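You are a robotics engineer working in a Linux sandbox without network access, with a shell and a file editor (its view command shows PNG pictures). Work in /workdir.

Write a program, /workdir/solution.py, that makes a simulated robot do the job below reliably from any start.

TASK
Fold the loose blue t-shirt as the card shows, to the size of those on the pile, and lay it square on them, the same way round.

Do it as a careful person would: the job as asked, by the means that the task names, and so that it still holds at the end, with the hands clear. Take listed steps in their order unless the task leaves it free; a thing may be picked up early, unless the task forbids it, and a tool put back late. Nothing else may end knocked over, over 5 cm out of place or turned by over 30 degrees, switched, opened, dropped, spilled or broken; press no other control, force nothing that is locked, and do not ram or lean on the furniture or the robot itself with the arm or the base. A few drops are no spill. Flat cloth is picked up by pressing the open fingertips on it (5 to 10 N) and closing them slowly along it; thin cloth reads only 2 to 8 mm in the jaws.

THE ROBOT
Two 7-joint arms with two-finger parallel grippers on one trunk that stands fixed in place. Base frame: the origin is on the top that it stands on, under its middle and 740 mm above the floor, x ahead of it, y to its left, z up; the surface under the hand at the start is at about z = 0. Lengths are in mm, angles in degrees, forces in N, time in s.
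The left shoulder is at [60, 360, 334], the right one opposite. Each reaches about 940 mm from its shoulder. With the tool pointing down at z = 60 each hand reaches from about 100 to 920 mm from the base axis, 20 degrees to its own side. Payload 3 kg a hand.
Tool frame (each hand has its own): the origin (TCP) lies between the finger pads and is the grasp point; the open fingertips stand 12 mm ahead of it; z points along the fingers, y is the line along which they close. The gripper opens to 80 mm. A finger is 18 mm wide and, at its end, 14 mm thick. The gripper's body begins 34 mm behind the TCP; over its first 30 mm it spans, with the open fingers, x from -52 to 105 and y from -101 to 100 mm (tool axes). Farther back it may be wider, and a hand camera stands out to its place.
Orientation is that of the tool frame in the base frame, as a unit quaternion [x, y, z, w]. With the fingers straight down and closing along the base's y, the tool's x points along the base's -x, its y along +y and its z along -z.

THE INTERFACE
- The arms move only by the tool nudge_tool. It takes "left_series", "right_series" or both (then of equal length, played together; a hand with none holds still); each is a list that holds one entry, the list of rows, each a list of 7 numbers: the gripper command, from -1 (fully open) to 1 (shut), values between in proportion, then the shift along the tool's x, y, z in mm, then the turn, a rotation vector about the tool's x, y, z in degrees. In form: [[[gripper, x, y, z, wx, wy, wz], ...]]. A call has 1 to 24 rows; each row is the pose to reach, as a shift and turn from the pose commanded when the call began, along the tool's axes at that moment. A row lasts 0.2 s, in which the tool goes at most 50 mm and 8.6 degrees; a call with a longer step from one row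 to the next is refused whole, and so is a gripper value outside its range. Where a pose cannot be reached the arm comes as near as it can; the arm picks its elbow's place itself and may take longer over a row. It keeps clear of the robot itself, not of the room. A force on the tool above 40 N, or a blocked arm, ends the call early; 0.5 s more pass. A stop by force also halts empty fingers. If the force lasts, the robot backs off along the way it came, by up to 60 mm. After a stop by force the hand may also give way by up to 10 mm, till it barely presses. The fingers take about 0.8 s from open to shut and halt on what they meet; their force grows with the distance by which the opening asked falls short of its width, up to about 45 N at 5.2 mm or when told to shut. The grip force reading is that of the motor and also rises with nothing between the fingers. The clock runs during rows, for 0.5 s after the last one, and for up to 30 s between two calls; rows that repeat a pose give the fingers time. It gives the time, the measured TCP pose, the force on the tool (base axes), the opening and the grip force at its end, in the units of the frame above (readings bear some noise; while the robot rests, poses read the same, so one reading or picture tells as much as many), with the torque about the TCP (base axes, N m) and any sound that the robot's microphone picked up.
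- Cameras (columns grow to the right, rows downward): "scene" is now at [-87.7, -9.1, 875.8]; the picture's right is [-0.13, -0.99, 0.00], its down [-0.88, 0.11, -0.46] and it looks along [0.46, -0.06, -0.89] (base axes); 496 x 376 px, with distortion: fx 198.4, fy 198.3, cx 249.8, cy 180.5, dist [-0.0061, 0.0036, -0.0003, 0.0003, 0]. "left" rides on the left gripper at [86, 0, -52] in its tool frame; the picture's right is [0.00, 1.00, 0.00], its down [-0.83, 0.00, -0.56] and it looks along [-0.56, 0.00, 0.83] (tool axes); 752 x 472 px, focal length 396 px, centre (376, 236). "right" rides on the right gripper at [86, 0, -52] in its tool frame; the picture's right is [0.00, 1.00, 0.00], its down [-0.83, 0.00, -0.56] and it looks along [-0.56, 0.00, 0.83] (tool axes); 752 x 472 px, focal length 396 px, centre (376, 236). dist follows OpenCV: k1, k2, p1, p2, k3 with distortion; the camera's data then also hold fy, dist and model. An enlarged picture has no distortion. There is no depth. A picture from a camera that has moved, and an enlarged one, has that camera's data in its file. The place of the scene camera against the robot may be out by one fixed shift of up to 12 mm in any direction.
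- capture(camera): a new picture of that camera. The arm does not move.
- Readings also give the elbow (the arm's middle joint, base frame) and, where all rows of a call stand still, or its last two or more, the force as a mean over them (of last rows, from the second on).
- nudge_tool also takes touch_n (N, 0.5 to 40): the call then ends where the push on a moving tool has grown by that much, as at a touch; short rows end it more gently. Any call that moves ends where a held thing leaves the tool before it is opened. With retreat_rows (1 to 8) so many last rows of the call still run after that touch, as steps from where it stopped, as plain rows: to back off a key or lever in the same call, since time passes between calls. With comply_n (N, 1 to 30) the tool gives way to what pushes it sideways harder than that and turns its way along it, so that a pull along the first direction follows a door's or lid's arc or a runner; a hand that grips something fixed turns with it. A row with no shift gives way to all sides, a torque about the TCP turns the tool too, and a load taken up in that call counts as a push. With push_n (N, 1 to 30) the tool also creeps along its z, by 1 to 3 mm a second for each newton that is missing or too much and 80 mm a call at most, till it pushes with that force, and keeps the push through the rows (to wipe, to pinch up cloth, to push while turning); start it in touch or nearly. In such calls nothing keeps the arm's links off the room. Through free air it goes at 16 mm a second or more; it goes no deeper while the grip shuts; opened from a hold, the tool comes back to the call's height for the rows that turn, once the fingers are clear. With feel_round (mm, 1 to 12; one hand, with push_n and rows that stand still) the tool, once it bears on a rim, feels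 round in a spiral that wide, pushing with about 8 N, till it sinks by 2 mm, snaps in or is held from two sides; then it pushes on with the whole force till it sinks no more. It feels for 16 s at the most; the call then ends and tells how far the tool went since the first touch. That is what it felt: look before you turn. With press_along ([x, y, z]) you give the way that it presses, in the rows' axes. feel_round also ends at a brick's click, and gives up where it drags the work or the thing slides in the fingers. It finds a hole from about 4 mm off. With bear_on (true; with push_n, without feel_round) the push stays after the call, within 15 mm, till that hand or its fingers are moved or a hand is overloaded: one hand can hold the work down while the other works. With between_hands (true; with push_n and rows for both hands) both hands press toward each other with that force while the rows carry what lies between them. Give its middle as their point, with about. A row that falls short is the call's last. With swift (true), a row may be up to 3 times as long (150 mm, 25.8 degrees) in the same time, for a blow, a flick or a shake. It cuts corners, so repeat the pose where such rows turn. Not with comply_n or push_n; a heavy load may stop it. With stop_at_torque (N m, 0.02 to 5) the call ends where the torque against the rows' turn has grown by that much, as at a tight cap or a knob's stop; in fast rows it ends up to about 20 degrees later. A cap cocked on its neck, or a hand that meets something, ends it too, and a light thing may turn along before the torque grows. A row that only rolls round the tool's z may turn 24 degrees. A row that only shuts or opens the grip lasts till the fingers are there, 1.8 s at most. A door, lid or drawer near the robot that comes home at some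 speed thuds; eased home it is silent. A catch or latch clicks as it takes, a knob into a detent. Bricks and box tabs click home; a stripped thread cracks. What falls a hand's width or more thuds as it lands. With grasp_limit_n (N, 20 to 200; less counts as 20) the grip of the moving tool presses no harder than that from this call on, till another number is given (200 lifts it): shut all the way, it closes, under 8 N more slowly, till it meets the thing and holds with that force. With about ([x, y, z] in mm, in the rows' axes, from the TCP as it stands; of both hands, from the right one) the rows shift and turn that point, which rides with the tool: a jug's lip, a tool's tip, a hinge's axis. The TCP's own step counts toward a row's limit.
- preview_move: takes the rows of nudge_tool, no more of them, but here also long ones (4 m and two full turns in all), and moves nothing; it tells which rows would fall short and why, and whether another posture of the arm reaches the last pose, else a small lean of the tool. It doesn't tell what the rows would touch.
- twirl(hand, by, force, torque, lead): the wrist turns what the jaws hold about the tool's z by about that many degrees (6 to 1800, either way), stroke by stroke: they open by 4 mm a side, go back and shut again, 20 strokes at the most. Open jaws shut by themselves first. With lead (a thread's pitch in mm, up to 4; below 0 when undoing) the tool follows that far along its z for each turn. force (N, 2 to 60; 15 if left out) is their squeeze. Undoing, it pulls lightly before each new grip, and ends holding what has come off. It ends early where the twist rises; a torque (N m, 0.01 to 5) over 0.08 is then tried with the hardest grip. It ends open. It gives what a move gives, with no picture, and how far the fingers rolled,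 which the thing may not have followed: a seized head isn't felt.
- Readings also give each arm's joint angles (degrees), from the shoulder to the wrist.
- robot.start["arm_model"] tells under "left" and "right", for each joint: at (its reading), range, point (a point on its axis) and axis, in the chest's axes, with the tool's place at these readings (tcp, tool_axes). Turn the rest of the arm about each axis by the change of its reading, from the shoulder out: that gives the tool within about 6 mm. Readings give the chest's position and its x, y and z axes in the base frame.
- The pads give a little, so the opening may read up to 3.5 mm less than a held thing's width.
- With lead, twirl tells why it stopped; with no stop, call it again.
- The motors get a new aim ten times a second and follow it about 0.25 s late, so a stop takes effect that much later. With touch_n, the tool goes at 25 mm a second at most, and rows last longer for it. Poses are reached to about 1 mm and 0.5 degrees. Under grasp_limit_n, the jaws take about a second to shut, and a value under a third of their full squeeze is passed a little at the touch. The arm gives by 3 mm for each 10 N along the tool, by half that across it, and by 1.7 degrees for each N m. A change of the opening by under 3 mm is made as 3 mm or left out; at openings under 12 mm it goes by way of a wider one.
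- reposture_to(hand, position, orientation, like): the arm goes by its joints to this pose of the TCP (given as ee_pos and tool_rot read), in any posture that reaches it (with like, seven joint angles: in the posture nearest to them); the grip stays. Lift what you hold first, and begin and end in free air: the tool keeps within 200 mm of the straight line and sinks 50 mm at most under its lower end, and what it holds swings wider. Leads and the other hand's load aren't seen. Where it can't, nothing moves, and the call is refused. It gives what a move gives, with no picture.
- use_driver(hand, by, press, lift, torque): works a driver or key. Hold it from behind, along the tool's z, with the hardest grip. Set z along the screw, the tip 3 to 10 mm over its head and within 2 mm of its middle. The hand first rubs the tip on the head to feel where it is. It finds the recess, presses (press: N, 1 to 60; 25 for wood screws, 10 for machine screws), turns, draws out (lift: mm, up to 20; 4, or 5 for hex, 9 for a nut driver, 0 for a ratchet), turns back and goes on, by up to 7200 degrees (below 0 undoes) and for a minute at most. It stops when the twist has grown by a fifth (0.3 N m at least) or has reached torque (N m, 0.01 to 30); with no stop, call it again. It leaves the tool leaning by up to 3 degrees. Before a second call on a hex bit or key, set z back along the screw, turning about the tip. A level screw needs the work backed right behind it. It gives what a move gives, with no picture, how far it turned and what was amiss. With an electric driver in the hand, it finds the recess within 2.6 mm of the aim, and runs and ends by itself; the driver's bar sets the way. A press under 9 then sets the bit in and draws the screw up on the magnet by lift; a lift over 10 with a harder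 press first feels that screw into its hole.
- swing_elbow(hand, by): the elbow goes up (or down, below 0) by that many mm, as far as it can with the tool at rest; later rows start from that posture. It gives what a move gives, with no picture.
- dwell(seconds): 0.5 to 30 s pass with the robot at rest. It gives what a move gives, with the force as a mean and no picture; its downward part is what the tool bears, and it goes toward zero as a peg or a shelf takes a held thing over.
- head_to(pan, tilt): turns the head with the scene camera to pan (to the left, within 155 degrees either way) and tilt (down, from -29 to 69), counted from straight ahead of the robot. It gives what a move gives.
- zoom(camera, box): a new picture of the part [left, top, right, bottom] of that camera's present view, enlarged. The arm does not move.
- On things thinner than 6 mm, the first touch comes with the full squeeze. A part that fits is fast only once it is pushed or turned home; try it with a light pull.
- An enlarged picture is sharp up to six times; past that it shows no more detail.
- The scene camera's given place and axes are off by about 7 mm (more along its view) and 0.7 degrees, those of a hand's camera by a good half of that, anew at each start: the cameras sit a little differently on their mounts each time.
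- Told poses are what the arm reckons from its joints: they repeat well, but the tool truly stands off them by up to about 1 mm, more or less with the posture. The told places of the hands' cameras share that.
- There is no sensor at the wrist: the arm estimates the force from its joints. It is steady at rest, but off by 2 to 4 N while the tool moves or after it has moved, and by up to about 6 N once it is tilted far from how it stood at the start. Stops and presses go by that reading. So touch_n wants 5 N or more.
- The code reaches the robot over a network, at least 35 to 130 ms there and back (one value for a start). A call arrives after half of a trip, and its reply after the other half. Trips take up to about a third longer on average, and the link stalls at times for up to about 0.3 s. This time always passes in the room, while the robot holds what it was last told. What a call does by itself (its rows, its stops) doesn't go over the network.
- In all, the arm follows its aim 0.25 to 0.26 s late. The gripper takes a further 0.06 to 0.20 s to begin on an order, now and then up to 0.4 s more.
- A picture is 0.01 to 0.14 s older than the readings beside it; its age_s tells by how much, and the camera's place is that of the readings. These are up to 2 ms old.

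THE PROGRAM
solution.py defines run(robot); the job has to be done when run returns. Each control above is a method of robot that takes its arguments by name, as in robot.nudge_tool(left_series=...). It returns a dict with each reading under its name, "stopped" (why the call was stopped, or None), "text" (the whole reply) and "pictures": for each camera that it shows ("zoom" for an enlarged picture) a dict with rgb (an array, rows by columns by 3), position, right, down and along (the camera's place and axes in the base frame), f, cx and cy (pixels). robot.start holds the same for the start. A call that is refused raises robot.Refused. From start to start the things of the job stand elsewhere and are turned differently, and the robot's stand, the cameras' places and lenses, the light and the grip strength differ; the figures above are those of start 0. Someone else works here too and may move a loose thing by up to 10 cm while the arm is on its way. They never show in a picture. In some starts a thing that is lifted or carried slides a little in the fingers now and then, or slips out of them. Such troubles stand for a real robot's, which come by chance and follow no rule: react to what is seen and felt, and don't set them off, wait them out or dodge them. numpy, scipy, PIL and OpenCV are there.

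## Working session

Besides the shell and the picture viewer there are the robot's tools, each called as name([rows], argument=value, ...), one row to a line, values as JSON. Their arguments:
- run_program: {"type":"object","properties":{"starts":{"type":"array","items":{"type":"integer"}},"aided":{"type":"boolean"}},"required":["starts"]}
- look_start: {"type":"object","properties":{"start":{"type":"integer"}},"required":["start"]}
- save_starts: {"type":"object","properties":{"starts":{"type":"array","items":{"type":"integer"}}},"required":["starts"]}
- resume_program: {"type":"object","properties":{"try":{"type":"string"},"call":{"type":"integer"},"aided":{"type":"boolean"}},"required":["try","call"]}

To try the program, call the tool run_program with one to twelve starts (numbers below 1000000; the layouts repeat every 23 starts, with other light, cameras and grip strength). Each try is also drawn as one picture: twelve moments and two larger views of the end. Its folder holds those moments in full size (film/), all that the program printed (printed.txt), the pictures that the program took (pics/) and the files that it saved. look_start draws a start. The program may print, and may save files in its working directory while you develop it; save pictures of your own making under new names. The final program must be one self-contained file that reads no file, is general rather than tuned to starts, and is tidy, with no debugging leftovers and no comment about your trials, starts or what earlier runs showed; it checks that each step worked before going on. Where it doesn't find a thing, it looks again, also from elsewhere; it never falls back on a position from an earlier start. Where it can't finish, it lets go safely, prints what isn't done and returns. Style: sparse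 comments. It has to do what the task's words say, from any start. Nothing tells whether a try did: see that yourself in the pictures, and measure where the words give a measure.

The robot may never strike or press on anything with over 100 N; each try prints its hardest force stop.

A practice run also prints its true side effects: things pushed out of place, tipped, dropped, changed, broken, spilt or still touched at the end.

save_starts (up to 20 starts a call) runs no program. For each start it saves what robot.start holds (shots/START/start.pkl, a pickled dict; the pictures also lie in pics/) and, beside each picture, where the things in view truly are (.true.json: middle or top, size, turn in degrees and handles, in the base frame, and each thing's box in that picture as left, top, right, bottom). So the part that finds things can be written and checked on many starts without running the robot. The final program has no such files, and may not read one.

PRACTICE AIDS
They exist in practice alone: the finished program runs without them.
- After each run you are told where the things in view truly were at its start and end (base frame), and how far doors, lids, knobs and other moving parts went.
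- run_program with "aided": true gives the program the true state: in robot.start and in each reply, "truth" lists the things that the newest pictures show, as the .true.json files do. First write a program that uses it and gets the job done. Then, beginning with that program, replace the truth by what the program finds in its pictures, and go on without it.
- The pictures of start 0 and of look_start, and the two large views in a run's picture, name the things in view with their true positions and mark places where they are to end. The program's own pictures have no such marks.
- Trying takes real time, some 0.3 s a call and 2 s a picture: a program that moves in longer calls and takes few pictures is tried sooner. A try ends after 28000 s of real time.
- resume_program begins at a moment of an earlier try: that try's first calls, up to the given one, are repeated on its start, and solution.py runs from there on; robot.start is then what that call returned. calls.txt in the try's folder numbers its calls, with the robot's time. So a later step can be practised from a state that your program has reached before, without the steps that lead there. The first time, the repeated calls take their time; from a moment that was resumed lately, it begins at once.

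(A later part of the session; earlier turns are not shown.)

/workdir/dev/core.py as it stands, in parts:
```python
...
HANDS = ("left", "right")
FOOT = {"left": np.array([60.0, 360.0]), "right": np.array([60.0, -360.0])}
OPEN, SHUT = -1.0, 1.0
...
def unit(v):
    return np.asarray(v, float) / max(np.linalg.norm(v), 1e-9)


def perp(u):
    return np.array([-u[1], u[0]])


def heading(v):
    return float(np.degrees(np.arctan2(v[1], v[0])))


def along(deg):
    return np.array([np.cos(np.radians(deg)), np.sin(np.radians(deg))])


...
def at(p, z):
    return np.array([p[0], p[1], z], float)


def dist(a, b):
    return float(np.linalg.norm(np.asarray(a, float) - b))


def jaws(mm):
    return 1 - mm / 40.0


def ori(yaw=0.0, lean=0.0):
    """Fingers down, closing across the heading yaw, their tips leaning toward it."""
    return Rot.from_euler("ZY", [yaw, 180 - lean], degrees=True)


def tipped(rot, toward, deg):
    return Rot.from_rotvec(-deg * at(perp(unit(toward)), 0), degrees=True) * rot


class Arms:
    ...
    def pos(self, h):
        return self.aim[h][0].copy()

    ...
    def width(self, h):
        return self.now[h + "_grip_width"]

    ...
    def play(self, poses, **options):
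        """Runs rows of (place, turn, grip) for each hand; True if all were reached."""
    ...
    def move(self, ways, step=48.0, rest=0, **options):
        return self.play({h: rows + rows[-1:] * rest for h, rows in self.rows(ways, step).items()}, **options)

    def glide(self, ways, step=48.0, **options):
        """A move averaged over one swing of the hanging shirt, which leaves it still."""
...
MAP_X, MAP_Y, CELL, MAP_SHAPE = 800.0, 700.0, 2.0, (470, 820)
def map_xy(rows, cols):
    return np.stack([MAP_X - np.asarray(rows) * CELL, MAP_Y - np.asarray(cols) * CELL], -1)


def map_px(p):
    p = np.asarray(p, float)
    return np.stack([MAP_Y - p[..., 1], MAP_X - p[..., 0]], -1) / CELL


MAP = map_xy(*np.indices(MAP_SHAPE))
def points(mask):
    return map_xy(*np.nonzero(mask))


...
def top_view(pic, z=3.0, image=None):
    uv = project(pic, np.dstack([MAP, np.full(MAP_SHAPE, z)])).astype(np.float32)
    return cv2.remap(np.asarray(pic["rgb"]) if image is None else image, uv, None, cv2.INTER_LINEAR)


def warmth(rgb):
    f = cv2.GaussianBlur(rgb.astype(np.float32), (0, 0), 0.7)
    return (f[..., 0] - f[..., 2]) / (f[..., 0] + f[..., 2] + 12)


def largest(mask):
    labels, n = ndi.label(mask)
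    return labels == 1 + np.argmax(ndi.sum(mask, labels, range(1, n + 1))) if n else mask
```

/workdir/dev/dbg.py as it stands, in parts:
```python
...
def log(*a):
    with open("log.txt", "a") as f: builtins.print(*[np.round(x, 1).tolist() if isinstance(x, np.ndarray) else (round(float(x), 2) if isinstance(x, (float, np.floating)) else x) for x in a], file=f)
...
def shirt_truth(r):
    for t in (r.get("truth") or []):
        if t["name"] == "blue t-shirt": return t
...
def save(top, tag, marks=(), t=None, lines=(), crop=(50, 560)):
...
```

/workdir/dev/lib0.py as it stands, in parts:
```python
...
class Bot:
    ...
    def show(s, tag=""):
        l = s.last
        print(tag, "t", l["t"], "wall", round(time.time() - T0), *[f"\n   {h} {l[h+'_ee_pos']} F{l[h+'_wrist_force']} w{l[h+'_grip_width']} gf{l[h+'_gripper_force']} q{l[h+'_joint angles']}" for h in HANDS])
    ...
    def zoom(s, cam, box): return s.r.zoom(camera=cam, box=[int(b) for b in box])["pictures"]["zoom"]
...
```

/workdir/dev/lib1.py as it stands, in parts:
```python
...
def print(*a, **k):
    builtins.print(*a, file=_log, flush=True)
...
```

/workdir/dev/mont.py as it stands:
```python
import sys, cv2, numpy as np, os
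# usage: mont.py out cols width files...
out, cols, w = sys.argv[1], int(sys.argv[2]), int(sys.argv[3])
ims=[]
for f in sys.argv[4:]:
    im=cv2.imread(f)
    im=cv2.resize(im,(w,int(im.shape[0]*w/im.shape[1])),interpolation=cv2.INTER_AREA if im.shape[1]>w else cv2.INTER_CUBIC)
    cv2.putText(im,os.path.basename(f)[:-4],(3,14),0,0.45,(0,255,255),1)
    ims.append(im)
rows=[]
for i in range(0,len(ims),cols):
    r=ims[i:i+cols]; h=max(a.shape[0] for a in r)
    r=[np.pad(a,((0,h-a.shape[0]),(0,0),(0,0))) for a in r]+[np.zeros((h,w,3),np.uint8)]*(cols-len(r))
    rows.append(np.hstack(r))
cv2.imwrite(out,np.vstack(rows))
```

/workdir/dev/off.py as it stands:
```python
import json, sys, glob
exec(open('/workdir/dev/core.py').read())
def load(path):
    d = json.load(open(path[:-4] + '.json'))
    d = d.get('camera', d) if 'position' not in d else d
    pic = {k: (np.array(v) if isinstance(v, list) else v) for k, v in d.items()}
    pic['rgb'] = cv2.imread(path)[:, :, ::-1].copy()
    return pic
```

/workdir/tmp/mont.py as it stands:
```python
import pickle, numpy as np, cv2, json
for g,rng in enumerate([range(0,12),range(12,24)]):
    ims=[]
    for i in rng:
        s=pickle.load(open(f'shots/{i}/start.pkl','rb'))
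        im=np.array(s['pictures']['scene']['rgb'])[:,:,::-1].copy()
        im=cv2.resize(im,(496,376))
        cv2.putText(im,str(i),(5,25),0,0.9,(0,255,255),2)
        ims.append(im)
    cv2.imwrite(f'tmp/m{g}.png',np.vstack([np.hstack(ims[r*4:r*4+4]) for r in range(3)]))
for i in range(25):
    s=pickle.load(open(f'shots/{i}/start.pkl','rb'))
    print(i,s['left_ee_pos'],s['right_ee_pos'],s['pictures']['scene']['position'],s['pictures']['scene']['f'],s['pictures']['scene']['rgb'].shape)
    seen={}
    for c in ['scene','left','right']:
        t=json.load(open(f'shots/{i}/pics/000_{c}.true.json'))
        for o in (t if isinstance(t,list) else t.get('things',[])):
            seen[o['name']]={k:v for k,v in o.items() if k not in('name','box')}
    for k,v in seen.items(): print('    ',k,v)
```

```bash
cd /workdir && cat runs/011_start1/log.txt; cut -c1-330 runs/011_start1/trace.txt; python dev/mont.py tmp/m.png 3 500 runs/011_start1/v0*.png $(ls runs/011_start1/pics/*scene.png | tail -4)
```

```text
   truth [[519, 371, 2], [654, 288, 4], [675, -53, 15], [250, 80, 1], [471, -99, 2]] open 0.8 top 44.0
pinch 88.6 {'left': ([506.0, 345.5, 14.4], 2.3, 1.6), 'right': ([252.9, 76.1, 14.9], 2.3, 2.5)}
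L 368.85
hang [[202.0, 292.0, 474.0], [215.0, 288.0, 136.0], [192.0, -45.0, 42.0], [212.0, -90.0, 568.0]] 2.3 2.3
   truth [[617, 296, 9], [321, 295, 2], [211, -40, 3], [660, -94, 28], [457, -98, 2]] open 0.83 top 38.0
pinch 116.3 {'left': ([308.5, 269.5, 24.3], 0.0, 0.1), 'right': ([198.7, -46.8, 15.3], 2.3, 2.1)}
L 335.52
hang [[247.0, -29.0, 2.0], [119.0, -109.0, 178.0], [213.0, -83.0, 556.0], [241.0, -150.0, 37.0]] 0.0 1.9
   truth [[261, -33, 2], [288, -70, 38], [663, -62, 12], [262, -148, 2], [408, -76, 31]] open 0.35 top 50.0
78.5 w192 n1 {} l [467.4, 109.8, 500.7] e[-0.6, -0.2, 0.7] q[-10, 8, 38, 84, 12, 119, 32] w79.4 g0.2 F[-0.1, -0.6, 0.7] | r [400.1, -320.2, 399.8] e[0.1, -0.2, -0.2] q[-16, -42, 18, 145, 13, 76, -6] w49.8 g0.1 F[1.0, -0.1, -1.2]
83.8 w195 n21 {} l [505.6, 345.7, 30.1] e[-1.5, -1.3, 0.1] q[-12, 23, 11, 145, -19, 13, -117] w36.1 g0.0 F[0.8, -1.0, -0.7] | r [252.2, 76.4, 31.3] e[-1.0, 1.6, 1.3] q[23, 33, 36, 136, -49, 24, 54] w35.7 g0.0 F[0.6, -2.0, -1.5]
85.5 w199 n5 {'touch_n': 6} l [506.0, 345.6, 14.4] e[-1.1, -1.4, 8.4] q[-11, 26, 9, 144, -21, 11, -115] w36.1 g0.0 F[0.3, 0.0, 1.6]
87.2 w204 n5 {'touch_n': 6} r [253.0, 77.2, 15.0] e[-0.2, 2.4, 9.0] q[25, 35, 33, 135, -52, 23, 56] w35.7 g0.0 F[1.7, -0.4, 2.2]
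88.6 w210 n4 {} l [506.0, 345.5, 14.4] e[0.0, -0.1, 1.0] q[-11, 26, 9, 144, -21, 11, -115] w2.3 g23.2 F[0.4, -0.2, 1.6] | r [252.9, 76.1, 14.9] e[-0.1, -1.1, 0.9] q[25, 35, 33, 135, -52, 23, 56] w2.3 g22.4 F[2.5, -0.9, 2.5]
93.8 w229 n21 {} l [209.4, 266.0, 489.3] e[-0.6, -1.9, -0.5] q[-7, -74, 15, 144, 15, 108, -88] w2.3 g23.9 F[0.2, -1.6, 0.0] | r [211.2, -93.4, 577.4] e[1.2, -3.4, -1.6] q[13, -48, 24, 118, 19, 106, -54] w2.3 g23.4 F[1.6, -1.4, -0.9]
99.6 w250 n22 {} l [564.3, 267.8, 26.4] e[0.5, -0.1, 1.4] q[-38, 40, 41, 132, -137, 27, 32] w2.3 g23.1 F[1.6, -0.5, 3.1] | r [652.1, -90.3, 42.1] e[-0.9, -0.3, -2.9] q[6, 42, 16, 108, -104, 19, 23] w2.3 g22.6 F[0.8, 1.0, -1.6]
105.3 w259 n20 {} l [429.4, 388.8, 369.8] e[-0.6, -1.2, -0.2] q[-9, -34, 4, 145, 2, 68, -7] w30.0 g0.2 F[0.6, -1.0, -1.9] | r [401.3, -322.7, 396.4] e[1.3, -2.7, -3.6] q[-10, -40, 13, 145, 9, 75, -2] w30.0 g0.0 F[1.0, -1.3, -1.1]
107.5 w261 n7 {} l [468.1, 109.1, 499.3] e[0.1, -0.9, -0.7] q[4, 7, 23, 84, 13, 119, 31] w80.2 g0.0 F[-0.1, 1.1, 1.3] | r [401.4, -322.7, 396.6] e[1.4, -2.7, -3.4] q[-10, -40, 13, 145, 9, 75, -2] w30.0 g0.2 F[1.1, -1.6, -0.9]
112.1 w264 n17 {} l [308.1, 269.7, 29.7] e[0.2, -0.7, -0.3] q[8, 11, 11, 164, -6, 27, -84] w36.5 g0.1 F[-0.3, -2.1, 1.3] | r [198.3, -47.4, 29.2] e[-0.6, -1.1, -0.8] q[38, 17, 16, 160, -50, 6, 32] w36.1 g0.1 F[1.5, 1.0, -1.1]
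113.3 w268 n5 {'touch_n': 6} l [308.4, 269.8, 25.0] e[0.5, -0.6, 19.0] q[8, 12, 10, 164, -6, 26, -83] w36.5 g0.1 F[1.5, -1.3, 1.4]
114.9 w273 n5 {'touch_n': 6} r [198.3, -47.0, 15.5] e[-0.6, -0.7, 9.5] q[44, 20, 9, 158, -56, 4, 37] w36.1 g0.0 F[1.2, -0.3, 2.7]
116.3 w278 n4 {} l [308.5, 269.5, 24.3] e[0.1, -0.3, 0.3] q[8, 12, 10, 164, -7, 26, -83] w0.0 g16.6 F[1.4, -1.3, 0.1] | r [198.7, -46.8, 15.3] e[0.4, 0.2, 0.8] q[44, 20, 9, 158, -57, 3, 37] w2.3 g23.2 F[2.5, -0.4, 2.1]
121.6 w295 n21 {} l [209.9, 242.9, 530.7] e[-0.1, -0.1, -0.4] q[10, -65, 11, 136, 10, 108, -72] w0.0 g16.8 F[1.3, -1.8, 0.4] | r [213.0, -94.6, 570.6] e[3.0, -4.6, -1.4] q[22, -46, 21, 120, 16, 104, -50] w1.9 g22.6 F[1.5, -0.4, -2.9]
126.8 w316 n22 {} l [612.3, 242.7, 25.4] e[0.2, -0.3, 0.4] q[-8, 37, 15, 119, -136, 14, 46] w0.0 g16.4 F[0.7, -3.2, -0.1] | r [652.6, -90.7, 40.9] e[-0.4, -0.7, -4.1] q[18, 41, 3, 108, -100, 13, 26] w1.9 g23.0 F[1.8, -1.6, -2.5]
132.1 w325 n20 {} l [429.5, 389.1, 370.3] e[-0.5, -0.9, 0.3] q[0, -33, -4, 145, -2, 68, -2] w30.0 g0.0 F[0.7, -0.7, -0.5] | r [401.0, -323.1, 396.1] e[1.0, -3.1, -3.9] q[1, -39, 4, 145, 3, 74, 3] w30.0 g0.1 F[3.1, 0.9, -0.9]
134.2 w326 n7 {} l [467.3, 109.7, 500.0] e[-0.7, -0.3, 0.0] q[12, 7, 13, 84, 14, 119, 30] w79.4 g0.2 F[-2.6, -2.1, 1.0] | r [401.5, -323.5, 396.2] e[1.5, -3.5, -3.8] q[1, -39, 4, 145, 3, 74, 3] w30.0 g0.1 F[3.3, 0.1, -1.1]
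```

View /workdir/tmp/m.png

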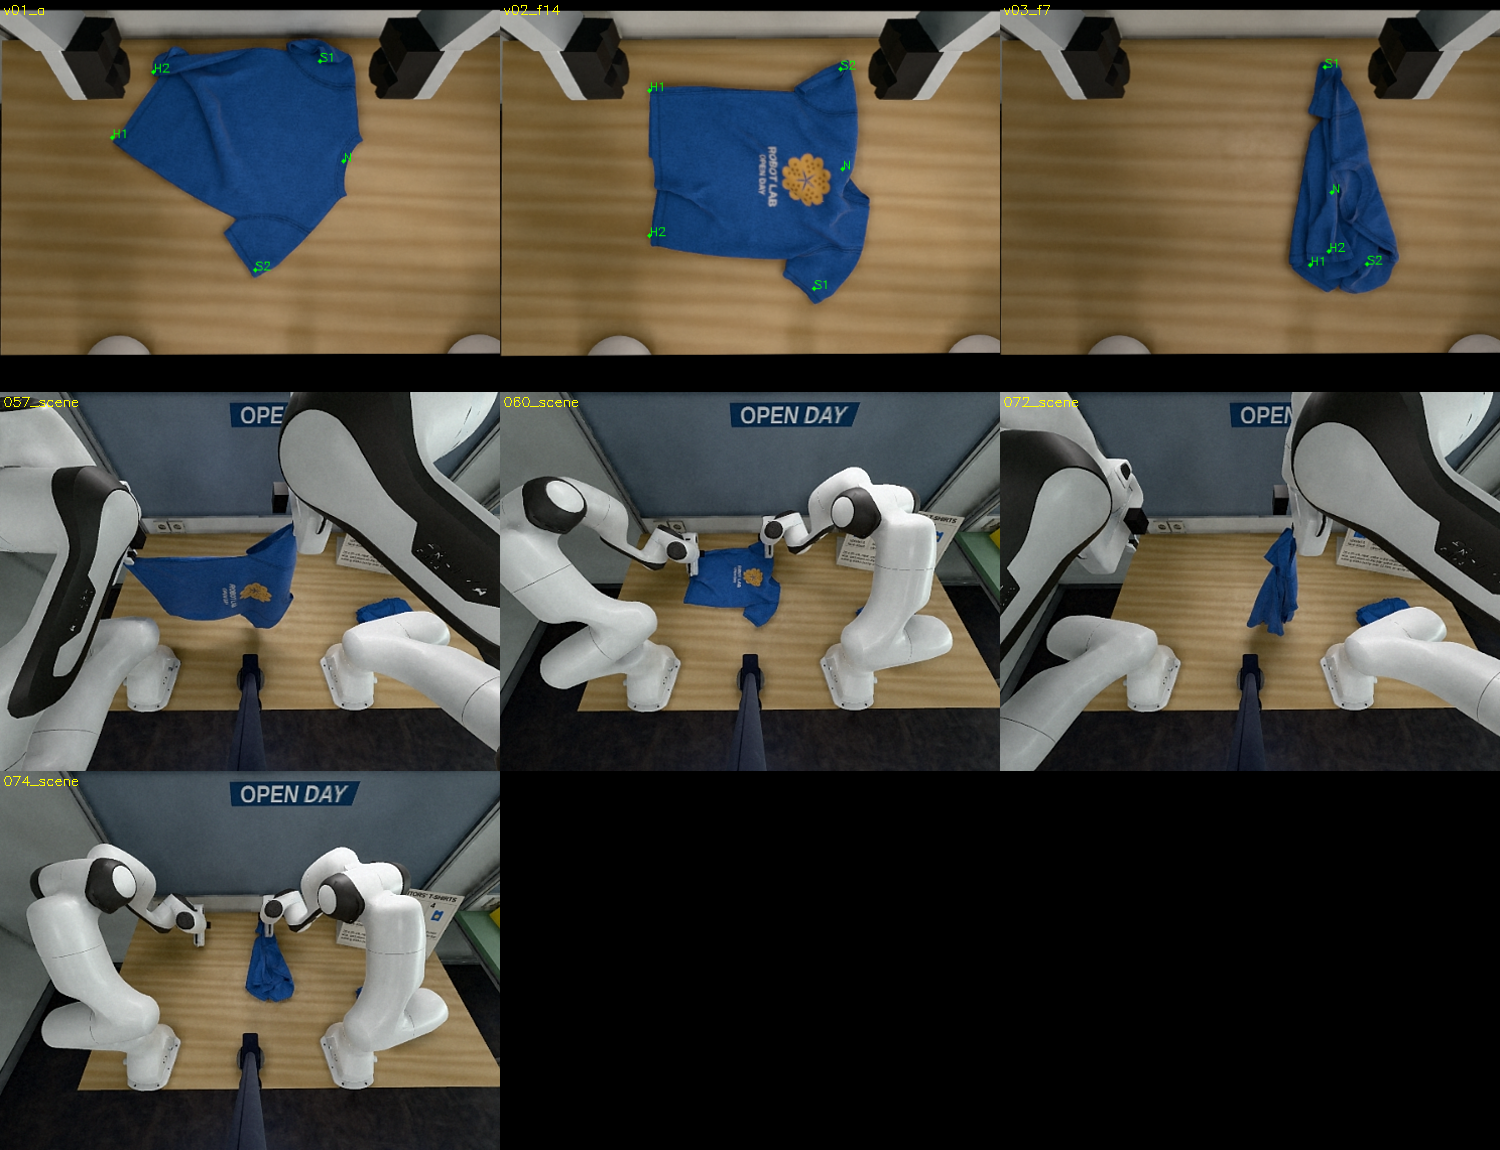

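```bash
cd /workdir && ls runs/011_start1/pics | grep left.png; tail -26 runs/011_start1/calls.txt | head -16; cat > tmp/t.py <<'EOF'
exec(open('/workdir/dev/off.py').read())
pic = load(sys.argv[1])
top = top_view(pic)
m = ndi.binary_fill_holes(largest(warmth(top) < -0.2))
c = max(cv2.findContours(m.astype(np.uint8), cv2.RETR_EXTERNAL, cv2.CHAIN_APPROX_NONE)[0], key=len)
ap = cv2.approxPolyDP(c, 1.2, True)[:, 0]
P = map_xy(ap[:, 1], ap[:, 0])
print({i: p for i, p in enumerate(P.astype(int).tolist())})
big = cv2.resize(top[20:370, 130:450, ::-1], None, fx=3, fy=3, interpolation=cv2.INTER_CUBIC)
for i, q in enumerate(ap):
    q = ((q - [130, 20]) * 3 + 1).astype(int); cv2.circle(big, tuple(q), 2, (0, 0, 255), -1); cv2.putText(big, str(i), tuple(q), 0, 0.45, (0, 255, 0), 1)
cv2.imwrite('tmp/m.png', cv2.convertScaleAbs(big, alpha=1.4))
EOF
python tmp/t.py $(ls runs/011_start1/pics/*left.png | tail -2 | head -1)
python - <<'EOF'
exec(open('/workdir/dev/off.py').read())
import pickle
for k in range(23):
    s = pickle.load(open(f'shots/{k}/start.pkl','rb'))
    tj = json.load(open(glob.glob(f'shots/{k}/pics/*scene.true.json')[0])) if glob.glob(f'shots/{k}/pics/*scene.true.json') else None
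    if k == 0: print(type(tj), str(tj)[:900])
EOF
```

```text
047_left.png
049_left.png
064_left.png
078_left.png
34 76.8 s nudge_tool
35 76.9 s capture
36 78.5 s nudge_tool
37 78.6 s capture
38 83.8 s nudge_tool
39 85.5 s nudge_tool
40 87.2 s nudge_tool
41 88.6 s nudge_tool
42 93.8 s nudge_tool
43 93.9 s capture
44 99.6 s nudge_tool
45 99.7 s capture
46 105.3 s nudge_tool
47 107.5 s nudge_tool
48 107.5 s capture
49 112.1 s nudge_tool
{0: [676, -108], 1: [658, -58], 2: [626, -6], 3: [612, 4], 4: [618, 140], 5: [624, 184], 6: [622, 294], 7: [482, 296], 8: [476, 288], 9: [452, 284], 10: [424, 286], 11: [414, 280], 12: [330, 292], 13: [302, 292], 14: [280, 164], 15: [274, 20], 16: [270, 14], 17: [254, 16], 18: [244, 22], 19: [236, 20], 20: [218, -8], 21: [182, -42], 22: [200, -76], 23: [236, -108], 24: [276, -132], 25: [302, -140], 26: [362, -150], 27: [396, -150], 28: [406, -136], 29: [436, -110], 30: [476, -122], 31: [548, -128], 32: [610, -124]}
<class 'dict'> {'time_s': 0.0, 'things': [{'name': 'blue t-shirt', 'centre': [185.0, -132.0, 26.0], 'corners': [[173.0, -265.0, 30.0], [303.0, -113.0, 3.0], [192.0, 18.0, 8.0], [57.0, -147.0, 5.0]], 'top_z': 80.0, 'own_corners': [[127.0, -147.0, 6.0], [159.0, -104.0, 2.0], [190.0, -166.0, 1.0], [203.0, 13.0, 7.0]], 'lies_open': 0.21, 'neck': [229.0, -99.0, 2.0], 'box': [237, 189, 300, 240]}, {'name': 'folding card', 'centre': [467.0, -567.0, 133.0], 'size': [420.0, 193.0, 265.0], 'yaw': -100.0, 'tilt': 0, 'foot_top_z': [0.0, 265.0], 'box': [300, 104, 399, 169]}, {'name': 'folded blue t-shirt', 'centre': [20.0, -588.0, 10.0], 'size': [215.0, 244.0, 21.0], 'yaw': -93.0, 'tilt': 0, 'foot_top_z': [-2.0, 22.0], 'box': [361, 242, 376, 265]}]}
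```

View /workdir/tmp/m.png

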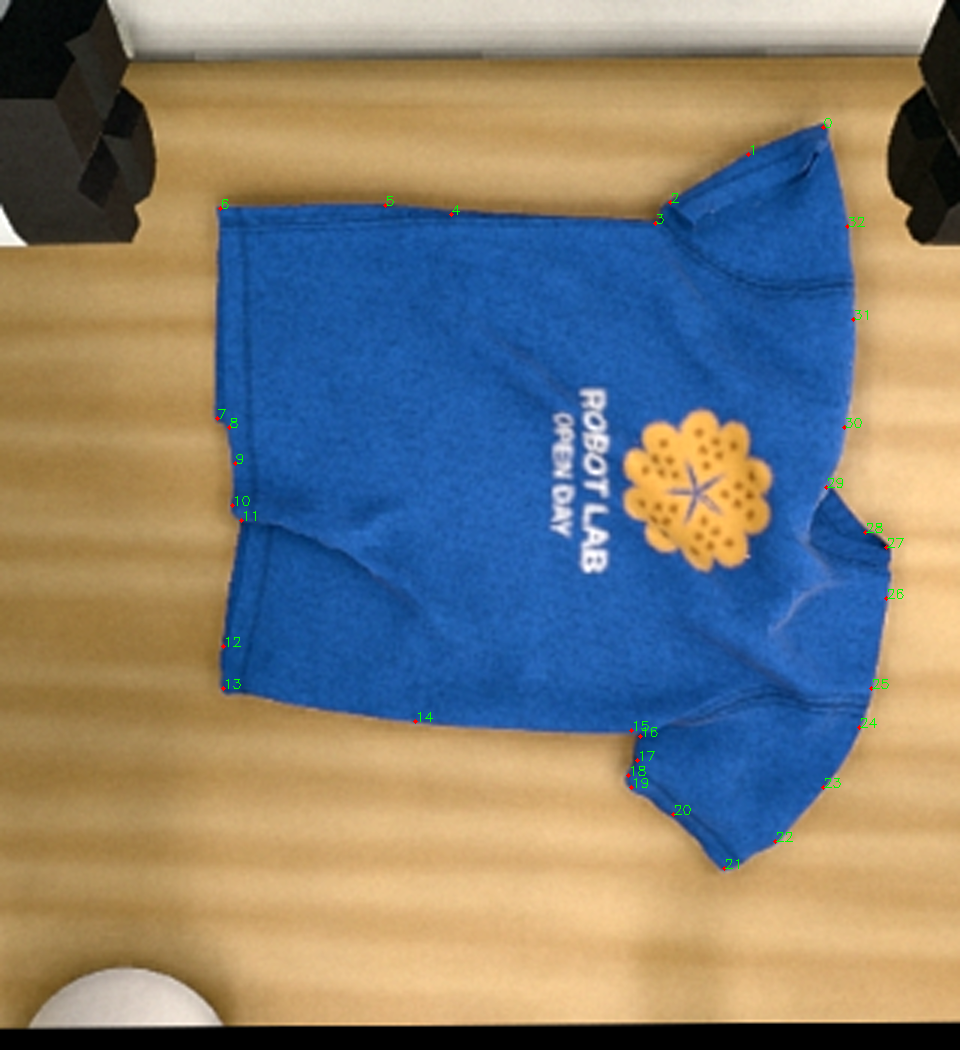

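```bash
cd /workdir && cat > dev/e10.py <<'EOF'
PARK = {"left": ([430, 390, 370], ori(0)), "right": ([400, -320, 400], ori(0))}
def T(t, i): return np.array(t["own_corners"][i][:2])
def path(*pts): return {h: [p[h] for p in pts] for h in HANDS}
class Job:
    def __init__(s, robot):
        s.robot = robot; s.a = Arms(robot); s.wall = 738
    def look(s, tag):
        s.a.move({"left": ([s.wall - 270, 110, 500], ori(0, -34), OPEN), "right": PARK["right"]})
        r = s.robot.capture(camera="left"); s.top = top_view(r["pictures"]["left"]); s.t = shirt_truth(r)
        s.mask = ndi.binary_fill_holes(largest(ndi.binary_opening((warmth(s.top) < -0.3) & (MAP[..., 1] > -330))))
        s.P = points(s.mask); save(s.top, tag, t=s.t)
    def corner(s, p, d):
        P = s.P[np.linalg.norm(s.P - p, axis=1) < 45]; k = P @ unit(d)
        return P[k > k.max() - 2].mean(0)
    def pinch(s, spots, mm=36):
        a = s.a
        a.move({h: [(at(p, 200), q, jaws(mm)), (at(p, 30),)] for h, (p, q) in spots.items()})
        low = {h: 12 * abs(q.apply([0, 0, 1])[2]) + 9 * abs(q.apply([1, 0, 0])[2]) for h, (p, q) in spots.items()}
        a.play({h: [(at(p, low[h] + z), q, g) for z, g in [(10, jaws(mm)), (4, jaws(mm)), (0.5, jaws(mm)), (0.5, jaws(mm)), (0.5, SHUT), (0.5, SHUT)]] for h, (p, q) in spots.items()})
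        log("pinch", a.now["t"], {h: (a.now[h + "_ee_pos"], low[h], a.width(h), a.now[h + "_wrist_force"][2]) for h in spots})
    def let_go(s, hands=HANDS):
        a = s.a
        a.move({h: [(None, None, jaws(30)), (a.pos(h) + [0, 0, 60],), (at(a.pos(h), 300),), PARK[h]] for h in hands})
    def flip(s, tilt, tag, x0=210, back=0, swing=0):
        a = s.a; t = s.t
        iS, iH = (3, 0) if T(t, 3)[0] < T(t, 2)[0] else (2, 1)
        if s.first is not None: iS, iH = s.first
        s.first = (3, 0) if iS == 2 else (2, 1)
        S, H = T(t, iS), T(t, iH); e = unit(H - S); n = -perp(e)
        S = s.corner(S, -n); H = s.corner(H, e - n)
        pS = S + n * (12 + back * 0.5) + e * back; pH = H + n * 10 - e * 18
        yaw = heading(e)
        lean = lambda h, p: tipped(ori(yaw + (-180 if h == "left" else 0)), FOOT[h] - p, np.clip((300 - dist(p, FOOT[h])) * 0.4, 0, 30))
        s.pinch({"left": (pH, lean("left", pH)), "right": (pS, lean("right", pS))})
        if min(a.width(h) for h in HANDS) < 1: raise SystemExit
        L = dist(a.pos("left"), a.pos("right")); log("L", L)
        L = 362 - back
        c, si = L * np.cos(np.radians(tilt)), L * np.sin(np.radians(tilt))
        yS = -100; psi = 16.4 - tilt; D = 535 * np.cos(np.radians(psi)) + 8 - back * 0.5
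        R = {"left": ori(-90), "right": ori(90)}
        def pair(x, z): return {"left": ([x, yS + c, z - si], R["left"]), "right": ([x, yS, z], R["right"])}
        a.glide(path(pair(x0 + 100, D + 60), pair(x0 + swing, D + 40)))
        r = s.robot.capture(camera="scene"); log("hang", shirt_truth(r)["own_corners"], a.width("left"), a.width("right"), D + 40)
        E = x0 + D + 30
        if swing:
            a.play({h: [(*pair(x, z)[h], SHUT) for x, z in [(x0 + swing * 2 / 3, D + 40), (x0 + swing / 3, D + 35), (x0, D + 25), (x0, D - 20), (x0 + 20, D - 62), (x0 + 50, D - 95)]] for h in HANDS}, swift=True)
            E = x0 + D - 30
            pts = []
        else:
            pts = [pair(x0, D), pair(x0 + 60, D - 30)]
        n = along(-psi)
        V = {"left": np.array([E - si - 12, yS + c]), "right": np.array([E - 12, yS])}; r_ = {"left": 53, "right": 153 - back * 0.5}
        pts.append({h: (at(V[h] - n * (r_[h] - 15), r_[h] + 8), tipped(R[h], [1, 0], 30 * (V[h][0] - r_[h] > s.wall - 135))) for h in HANDS})
        a.glide(path(*pts))
        r = s.robot.zoom(camera="scene", box=[130, 110, 350, 275]); log("laid", shirt_truth(r)["own_corners"], a.pos("left"), a.pos("right"))
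        a.move(path({h: (at(V[h] - n * r_[h] * 1.6, r_[h] * 0.7 + 12), ori(R[h].as_euler("ZYX", degrees=True)[0] + 180 - psi)) for h in HANDS}, {h: (at(V[h] - n * r_[h] * 2, 22),) for h in HANDS}), step=30)
        s.let_go(); s.look(tag)
def run(robot):
    j = Job(robot); j.first = None; j.look("a")
    j.flip(0, "t0")
    j.flip(6, "t6")
    j.flip(3, "t3_back", back=25)
    j.flip(3, "t3_swing", x0=230, swing=180)
EOF
cat dev/core.py dev/dbg.py dev/e10.py > solution.py; python -c "
exec(open('dev/core.py').read())
for y in (-90,90): print(ori(y).as_euler('ZYX',degrees=True))"
```

```text
[ 90.   0. 180.]
[ -90.    0. -180.]
```

resume_program(try="011_start1", call=48, aided=true)

```text
start 1: the program ran to its end; ended at 116 s after 4 calls; force stops 1, the hardest at 41 N; side effects: crew shirt is still touched; picture: runs/012_start1/film.png
truly, at the start (base frame, mm): blue t-shirt middle [180.0, -105.0, 26.0], its own corners (two of the hem, then the upper outer ends) [[121.0, -112.0, 6.0], [159.0, -74.0, 2.0], [181.0, -140.0, 1.0], [219.0, 36.0, 7.0]], the middle of its top edge [229.0, -79.0, 2.0], 20% lying open; folding card middle [557.0, -654.0, 133.0], turned -104.0 degrees; folded blue t-shirt middle [181.0, -579.0, 52.0], turned -71.0 degrees
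truly, at the end (base frame, mm): blue t-shirt middle [448.0, 52.0, 6.0], its own corners (two of the hem, then the upper outer ends) [[617.0, 296.0, 8.0], [304.0, 300.0, 2.0], [199.0, -37.0, 1.0], [660.0, -94.0, 28.0]], the middle of its top edge [452.0, -103.0, 2.0], 85% lying open
```

```bash
cd /workdir && cat runs/012_start1/log.txt; python dev/mont.py tmp/m.png 4 450 $(ls runs/012_start1/pics/*zoom.png | tail -4) $(ls runs/012_start1/v0*.png | tail -4)
```

```text
   truth [[617, 296, 9], [321, 295, 2], [211, -40, 3], [660, -94, 28], [457, -98, 2]] open 0.83 top 38.0
115.9 STOP stopped in row 6 (left hand): the force on the tool passed its limit at 41 N (the readings are from after the stop); the
pinch 115.9 {'left': ([311.7, 267.6, 16.7], np.float64(11.68493965510143), 0.0, 14.5), 'right': ([196.8, -44.0, 15.0], np.float64(12.000000000000002), 2.3, 0.6)}ls: cannot access 'runs/012_start1/pics/*zoom.png': No such file or directory
```

View /workdir/tmp/m.png

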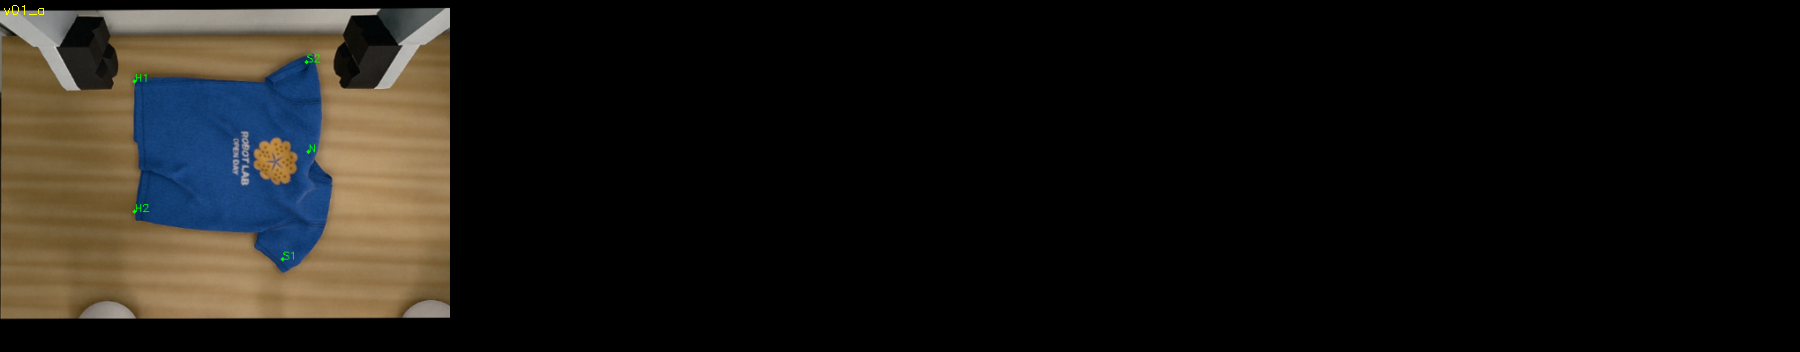

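```bash
cd /workdir && python - <<'EOF'
s = open('dev/e10.py').read()
s = s.replace('''        lean = lambda h, p: tipped(ori(yaw + (-180 if h == "left" else 0)), FOOT[h] - p, np.clip((300 - dist(p, FOOT[h])) * 0.4, 0, 30))
        s.pinch({"left": (pH, lean("left", pH)), "right": (pS, lean("right", pS))})
''', '''        near = dist(pH, FOOT["left"]) < 300
        if near: pH = H + n * 18 - e * 10
        s.pinch({"left": (pH, ori(yaw - 90, -20) if near else ori(yaw - 180)), "right": (pS, ori(yaw))})
''').replace('R = {"left": ori(-90)', 'R = {"left": ori(0 if near else -90)').replace("L = 362 - back", "L = 362 - back + 8 * near")
open('dev/e10.py', 'w').write(s)
EOF
cat dev/core.py dev/dbg.py dev/e10.py > solution.py
```

```text
(no output)
```

resume_program(try="011_start1", call=48, aided=true)

```text
start 1: the program ran to its end; ended at 218 s after 43 calls; force stops 6, the hardest at 40 N; side effects: none; picture: runs/013_start1/film.png
truly, at the start (base frame, mm): blue t-shirt middle [180.0, -105.0, 26.0], its own corners (two of the hem, then the upper outer ends) [[121.0, -112.0, 6.0], [159.0, -74.0, 2.0], [181.0, -140.0, 1.0], [219.0, 36.0, 7.0]], the middle of its top edge [229.0, -79.0, 2.0], 20% lying open; folding card middle [557.0, -654.0, 133.0], turned -104.0 degrees; folded blue t-shirt middle [181.0, -579.0, 52.0], turned -71.0 degrees
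truly, at the end (base frame, mm): blue t-shirt middle [508.0, 122.0, 12.0], its own corners (two of the hem, then the upper outer ends) [[620.0, 256.0, 9.0], [602.0, 314.0, 4.0], [308.0, 171.0, 5.0], [415.0, -27.0, 11.0]], the middle of its top edge [453.0, -54.0, 2.0], 49% lying open
```

```bash
cd /workdir && cat runs/013_start1/log.txt; python dev/mont.py tmp/m.png 4 450 $(ls runs/013_start1/pics/*zoom.png | tail -4) $(ls runs/013_start1/v0*.png | tail -4)
```

```text
   truth [[617, 296, 9], [321, 295, 2], [211, -40, 3], [660, -94, 28], [457, -98, 2]] open 0.83 top 38.0
pinch 115.2 {'left': ([319.9, 273.8, 16.7], np.float64(14.354492739361916), 2.3, 4.9), 'right': ([196.4, -44.4, 14.7], np.float64(12.000000000000002), 2.3, 5.2)}
L 343.27
hang [[223.0, 300.0, 235.0], [213.0, 288.0, 532.0], [209.0, -92.0, 547.0], [249.0, 66.0, 49.0]] 2.3 2.3 561.23
laid [[483.0, 287.0, 2.0], [717.0, 299.0, 38.0], [616.0, -53.0, 147.0], [265.0, 58.0, 2.0]] [712.8, 280.7, 61.0] [616.8, -61.0, 161.0]
   truth [[483, 287, 2], [666, 307, 9], [454, -7, 9], [265, 58, 2], [476, -107, 2]] open 0.71 top 37.0
pinch 142.4 {'left': ([476.7, 307.5, 15.3], np.float64(12.0), 2.3, 9.6), 'right': ([266.0, 61.9, 14.7], np.float64(12.0), 2.7, 5.3)}
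L 324.52
hang [[204.0, 253.0, 505.0], [213.0, 291.0, 280.0], [233.0, 109.0, 83.0], [210.0, -94.0, 562.0]] 2.3 2.3 574.21
152.8 STOP stopped in row 21 (left hand): the force on the tool passed its limit at 40 N (the readings are from after the stop); th
laid [[691.0, 259.0, 32.0], [485.0, 289.0, 2.0], [291.0, 106.0, 5.0], [631.0, -69.0, 153.0]] [684.8, 264.4, 63.8] [624.5, -75.4, 163.6]
153.8 STOP stopped in row 2 (left hand): the force on the tool passed its limit at 40 N (the readings are from after the stop); the
153.8 SHORT left [678.4, 264.2, 63.3] aim [620.1, 279.2, 22.0] [-124.6, -47.7, 139.9, 114.8, 91.0, 14.8, -147.4] 
153.8 SHORT right [608.2, -71.3, 155.4] aim [461.2, -44.8, 22.0] [4.1, 23.4, 22.6, 122.3, -57.8, 22.3, -13.6] 
155.8 STOP stopped in row 5 (left hand): the force on the tool passed its limit at 40 N (the readings are from after the stop); the
155.8 SHORT left [678.8, 264.5, 141.1] aim [430.0, 390.0, 370.0] [-116.4, -39.5, 129.7, 120.7, 75.6, 18.2, -135.0] 
155.8 SHORT right [608.6, -71.7, 227.1] aim [400.0, -320.0, 400.0] [-0.5, 14.8, 28.8, 123.9, -44.1, 26.8, -25.5] 
   truth [[691, 256, 4], [485, 289, 2], [291, 106, 5], [581, -86, 17], [485, -97, 8]] open 0.68 top 43.0
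pinch 171.1 {'left': ([520.4, 267.8, 14.4], np.float64(12.000000000000002), 4.2, 6.2), 'right': ([322.3, 109.3, 15.4], np.float64(12.000000000000002), 3.0, 6.7)}
L 253.93
hang [[218.0, 299.0, 376.0], [201.0, 226.0, 501.0], [205.0, -123.0, 539.0], [245.0, 96.0, 101.0]] 4.2 2.7 555.94
181.3 STOP stopped in row 21 (left hand): the force on the tool passed its limit at 40 N (the readings are from after the stop); th
181.3 SHORT left [682.6, 245.9, 66.2] aim [689.3, 245.3, 61.0] [-119.2, -51.2, 136.0, 113.5, 95.6, 15.3, -145.1] 
laid [[599.0, 250.0, 2.0], [668.0, 236.0, 38.0], [615.0, -92.0, 136.0], [319.0, 83.0, 1.0]] [682.6, 245.9, 66.2] [617.0, -71.9, 150.9]
182.3 STOP stopped in row 2 (left hand): the force on the tool passed its limit at 40 N (the readings are from after the stop); the
182.3 SHORT left [679.6, 246.0, 67.0] aim [623.2, 261.1, 22.0] [-118.7, -50.7, 135.1, 114.5, 90.6, 17.2, -141.5] 
182.3 SHORT right [609.9, -69.7, 147.7] aim [470.6, -34.9, 22.0] [-3.7, 26.6, 30.8, 121.1, -70.1, 24.5, -4.6] 
184.0 STOP stopped in row 4 (left hand): the force on the tool passed its limit at 40 N (the readings are from after the stop); the
184.0 SHORT left [679.5, 245.7, 96.0] aim [430.0, 390.0, 370.0] [-115.9, -47.7, 131.7, 116.8, 85.8, 18.3, -137.8] 
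184.0 SHORT right [610.4, -68.8, 179.7] aim [400.0, -320.0, 400.0] [-5.5, 22.6, 33.2, 122.3, -63.6, 25.4, -10.0] 
   truth [[599, 251, 2], [665, 236, 6], [585, -93, 13], [319, 83, 1], [492, -116, 2]] open 0.65 top 46.0
pinch 197.2 {'left': ([615.7, 268.0, 17.4], np.float64(12.000000000000002), 3.8, 9.6), 'right': ([319.4, 76.4, 14.3], np.float64(12.000000000000002), 3.4, 10.3)}
L 352.1
hang [[398.0, 248.0, 481.0], [441.0, 299.0, 448.0], [448.0, 173.0, 146.0], [411.0, -101.0, 562.0]] 3.4 3.0 568.44
laid [[626.0, 255.0, 23.0], [605.0, 311.0, 3.0], [308.0, 171.0, 6.0], [582.0, -68.0, 155.0]] [660.5, 270.3, 61.0] [582.2, -68.0, 161.0]
   truth [[620, 256, 9], [602, 314, 4], [308, 171, 5], [415, -27, 11], [453, -54, 2]] open 0.49 top 44.0
```

View /workdir/tmp/m.png

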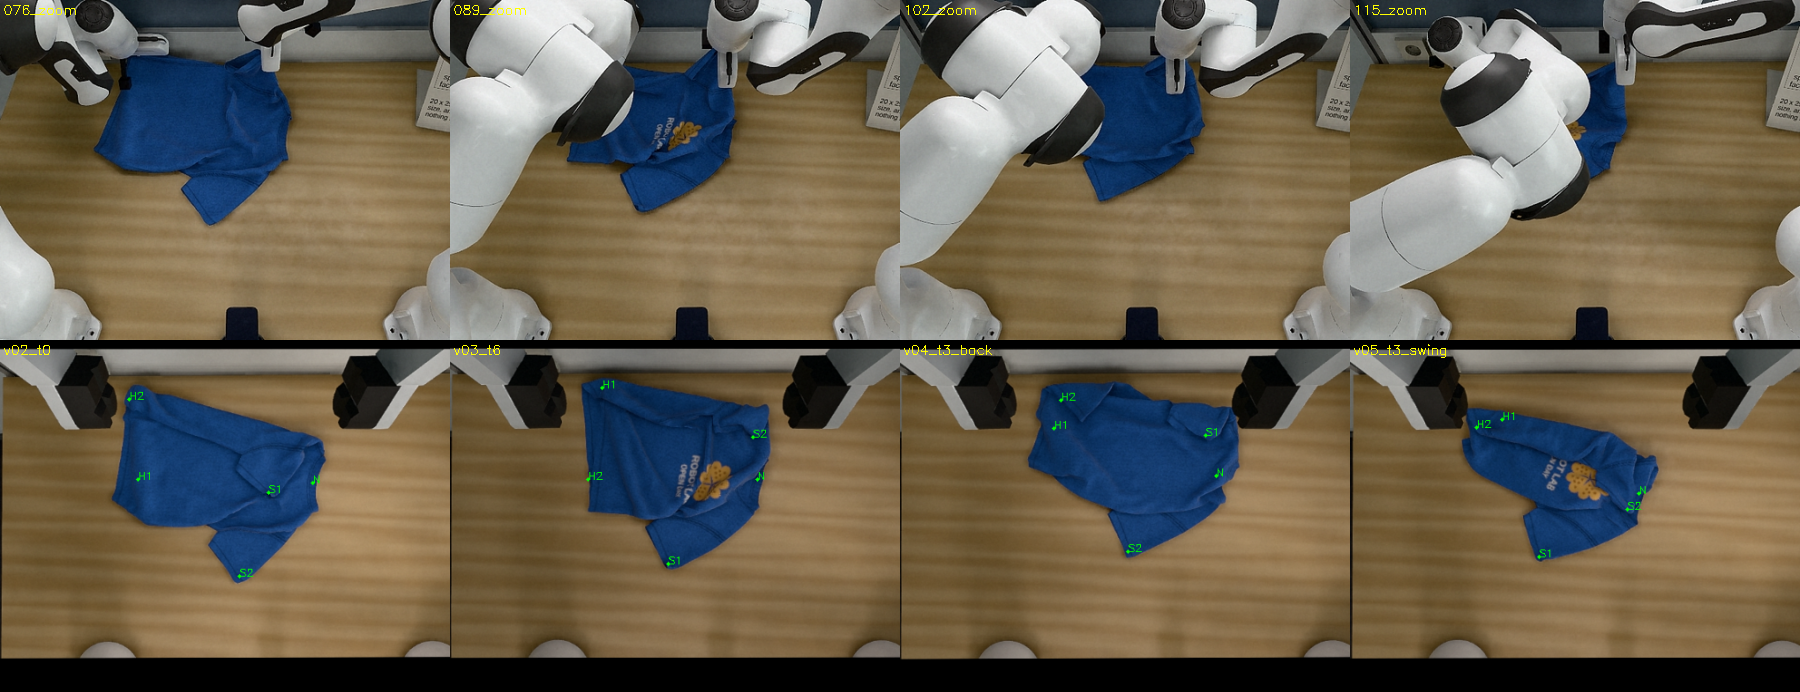

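```bash
cd /workdir
cat > dev/fit.py <<'EOF'


# Half the outline of the flat shirt: (across, down from the collar tips), from the neck to the hem.
HALF = np.array([(0, 21), (32, 16), (58, 0), (85, 17), (162, 48), (239, 88), (272, 112),
                 (207, 203), (168, 195), (166, 458), (0, 458)], float)


def resample(line, step):
    s = np.r_[0, np.cumsum(np.linalg.norm(np.diff(line, axis=0), axis=1))]
    t = np.arange(step / 2, s[-1], step)
    return np.stack([np.interp(t, s, line[:, k]) for k in (0, 1)], 1)


def outline(half):
    """Points round a symmetric outline and their outward normals."""
    p = resample(half, 6.0)
    d = np.gradient(p, axis=0)
    n = np.stack([d[:, 1], -d[:, 0]], 1) / np.linalg.norm(d, axis=1, keepdims=True)
    return np.vstack([p, p * [-1, 1]]), np.vstack([n, n * [-1, 1]])


class Frame:
    """Where a garment lies: the middle of its collar end and the heading from there to the hem."""

    def __init__(self, origin, down):
        self.origin, self.heading = np.array(origin, float), float(down)
        self.down = along(down)
        self.side = perp(self.down)
        self.axes = np.array([self.side, self.down])

    def table(self, p):
        return self.origin + np.asarray(p, float) @ self.axes

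    def own(self, p):
        return (np.asarray(p, float)[..., :2] - self.origin) @ self.axes.T


class Shape:
    """A silhouette in the top view."""

    def __init__(self, mask):
        self.mask = mask
        self.points = points(mask)
        self.area = mask.sum() * CELL ** 2
        self.depth = ndi.gaussian_filter(ndi.distance_transform_edt(mask) - ndi.distance_transform_edt(~mask), 1) * CELL

    def inside(self, p):
        """How far within the edge points lie; below zero outside."""
        return ndi.map_coordinates(self.depth, np.moveaxis(map_px(np.atleast_2d(p))[..., ::-1], -1, 0), order=1, mode="nearest")

    def agreement(self, frame, model, slack=7.0):
        p, n = frame.table(model[0]), model[1] @ frame.axes
        facing = (self.inside(p - 4 * n) - self.inside(p + 4 * n)) / 8
        return np.exp(-(self.inside(p) / slack) ** 2 / 2) * np.clip((facing - 0.5) / 0.35, 0, 1)

    def refine(self, frame, model, slacks=(14, 9, 6)):
        x = np.r_[frame.origin, frame.heading]
        for slack in slacks:
            w = np.sqrt(self.agreement(Frame(x[:2], x[2]), model, slack))
            x = least_squares(lambda v: np.r_[w * self.inside(Frame(v[:2], v[2]).table(model[0])), 0.05 * (v - x)],
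                              x, x_scale=[1, 1, 0.3], max_nfev=8).x
        return Frame(x[:2], x[2])

    def fits(self, model, count=6):
        """The best places for a model outline, of which only a part may show."""
        shrink, reach = 3, 64
        field = cv2.resize(self.mask.astype(np.float32), None, fx=1 / shrink, fy=1 / shrink, interpolation=cv2.INTER_AREA)
        middle = model[0].mean(0)
        found = []
        for down in range(0, 360, 5):
            axes = Frame((0, 0), down).axes
            kernel = np.zeros((2 * reach + 1,) * 2, np.float32)
            for gap in (-12, -6, 6, 12):
                q = np.round(reach - (model[0] - middle + gap * model[1]) @ axes / (CELL * shrink)).astype(int)
                np.add.at(kernel, (q[:, 0], q[:, 1]), -np.sign(gap))
            score = cv2.filter2D(field, -1, kernel, borderType=cv2.BORDER_CONSTANT)
            r, c = np.unravel_index(score.argmax(), score.shape)
            found.append((score.max(), Frame(map_xy(r * shrink + 1, c * shrink + 1) - middle @ axes, down)))
        peaks = [f for i, f in enumerate(found) if f[0] >= max(found[i - 1][0], found[(i + 1) % len(found)][0])]
        frames = [self.refine(f, model) for _, f in sorted(peaks, key=lambda f: -f[0])[:count]]
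        return sorted(frames, key=lambda f: -self.agreement(f, model).sum())

    def edge(self, p, out, within=35.0):
        """Where a line through p leaves the silhouette, or None."""
        line = p + np.arange(-within, within)[:, None] * unit(out)
        d = self.inside(line)
        leaves = np.nonzero((d[:-1] > 0) & (d[1:] <= 0))[0]
        return line[leaves[np.argmin(np.abs(leaves - within))]] + unit(out) / 2 if len(leaves) else None


SHIRT = outline(HALF)
TOP = tuple(a[(SHIRT[0][:, 1] < 70)] for a in SHIRT)
EOF
sed -i 's#^exec(open(./workdir/dev/core.py.).read())#exec(open("/workdir/dev/core.py").read()); exec(open("/workdir/dev/fit.py").read())#' dev/off.py
cat > tmp/t2.py <<'EOF'
exec(open('/workdir/dev/off.py').read())
import time
out = []
for f in sys.argv[1:]:
    top = top_view(load(f))
    m = ndi.binary_fill_holes(largest(ndi.binary_opening((warmth(top) < -0.3) & (MAP[..., 1] > -330) & (MAP[..., 0] > 70))))
    t = time.time(); s = Shape(m); fr = s.fits(SHIRT); t = time.time() - t
    im = top[:, :, ::-1].copy()
    a = s.agreement(fr[0], SHIRT)
    for p, w in zip(fr[0].table(SHIRT[0]), a): cv2.circle(im, tuple(int(v) for v in map_px(p)), 1, (0, int(255 * w), int(255 * (1 - w))), -1)
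    ft = s.refine(fr[0], TOP)
    cv2.putText(im, " ".join(f"{s.agreement(x, SHIRT).mean():.2f}" for x in fr[:3]) + f" top {s.agreement(ft, TOP, 5).mean():.2f} {t:.1f}s", (110, 370), 0, 0.5, (255, 255, 255), 1)
    out.append(im[:380, 100:500])
while len(out) % 4: out.append(out[0] * 0)
cv2.imwrite('tmp/m.png', np.vstack([np.hstack(out[i:i + 4]) for i in range(0, len(out), 4)]))
EOF
python tmp/t2.py $(for k in 0 1 2 3 11 13 18 20; do ls runs/010_start$k/pics/*zoom.png | sed -n 3p; done) runs/010_start1/pics/045_left.png runs/011_start1/pics/064_left.png $(ls runs/010_start11/pics/*left.png | tail -1) runs/010_start1/pics/018_zoom.png
```

```text
(no output)
```

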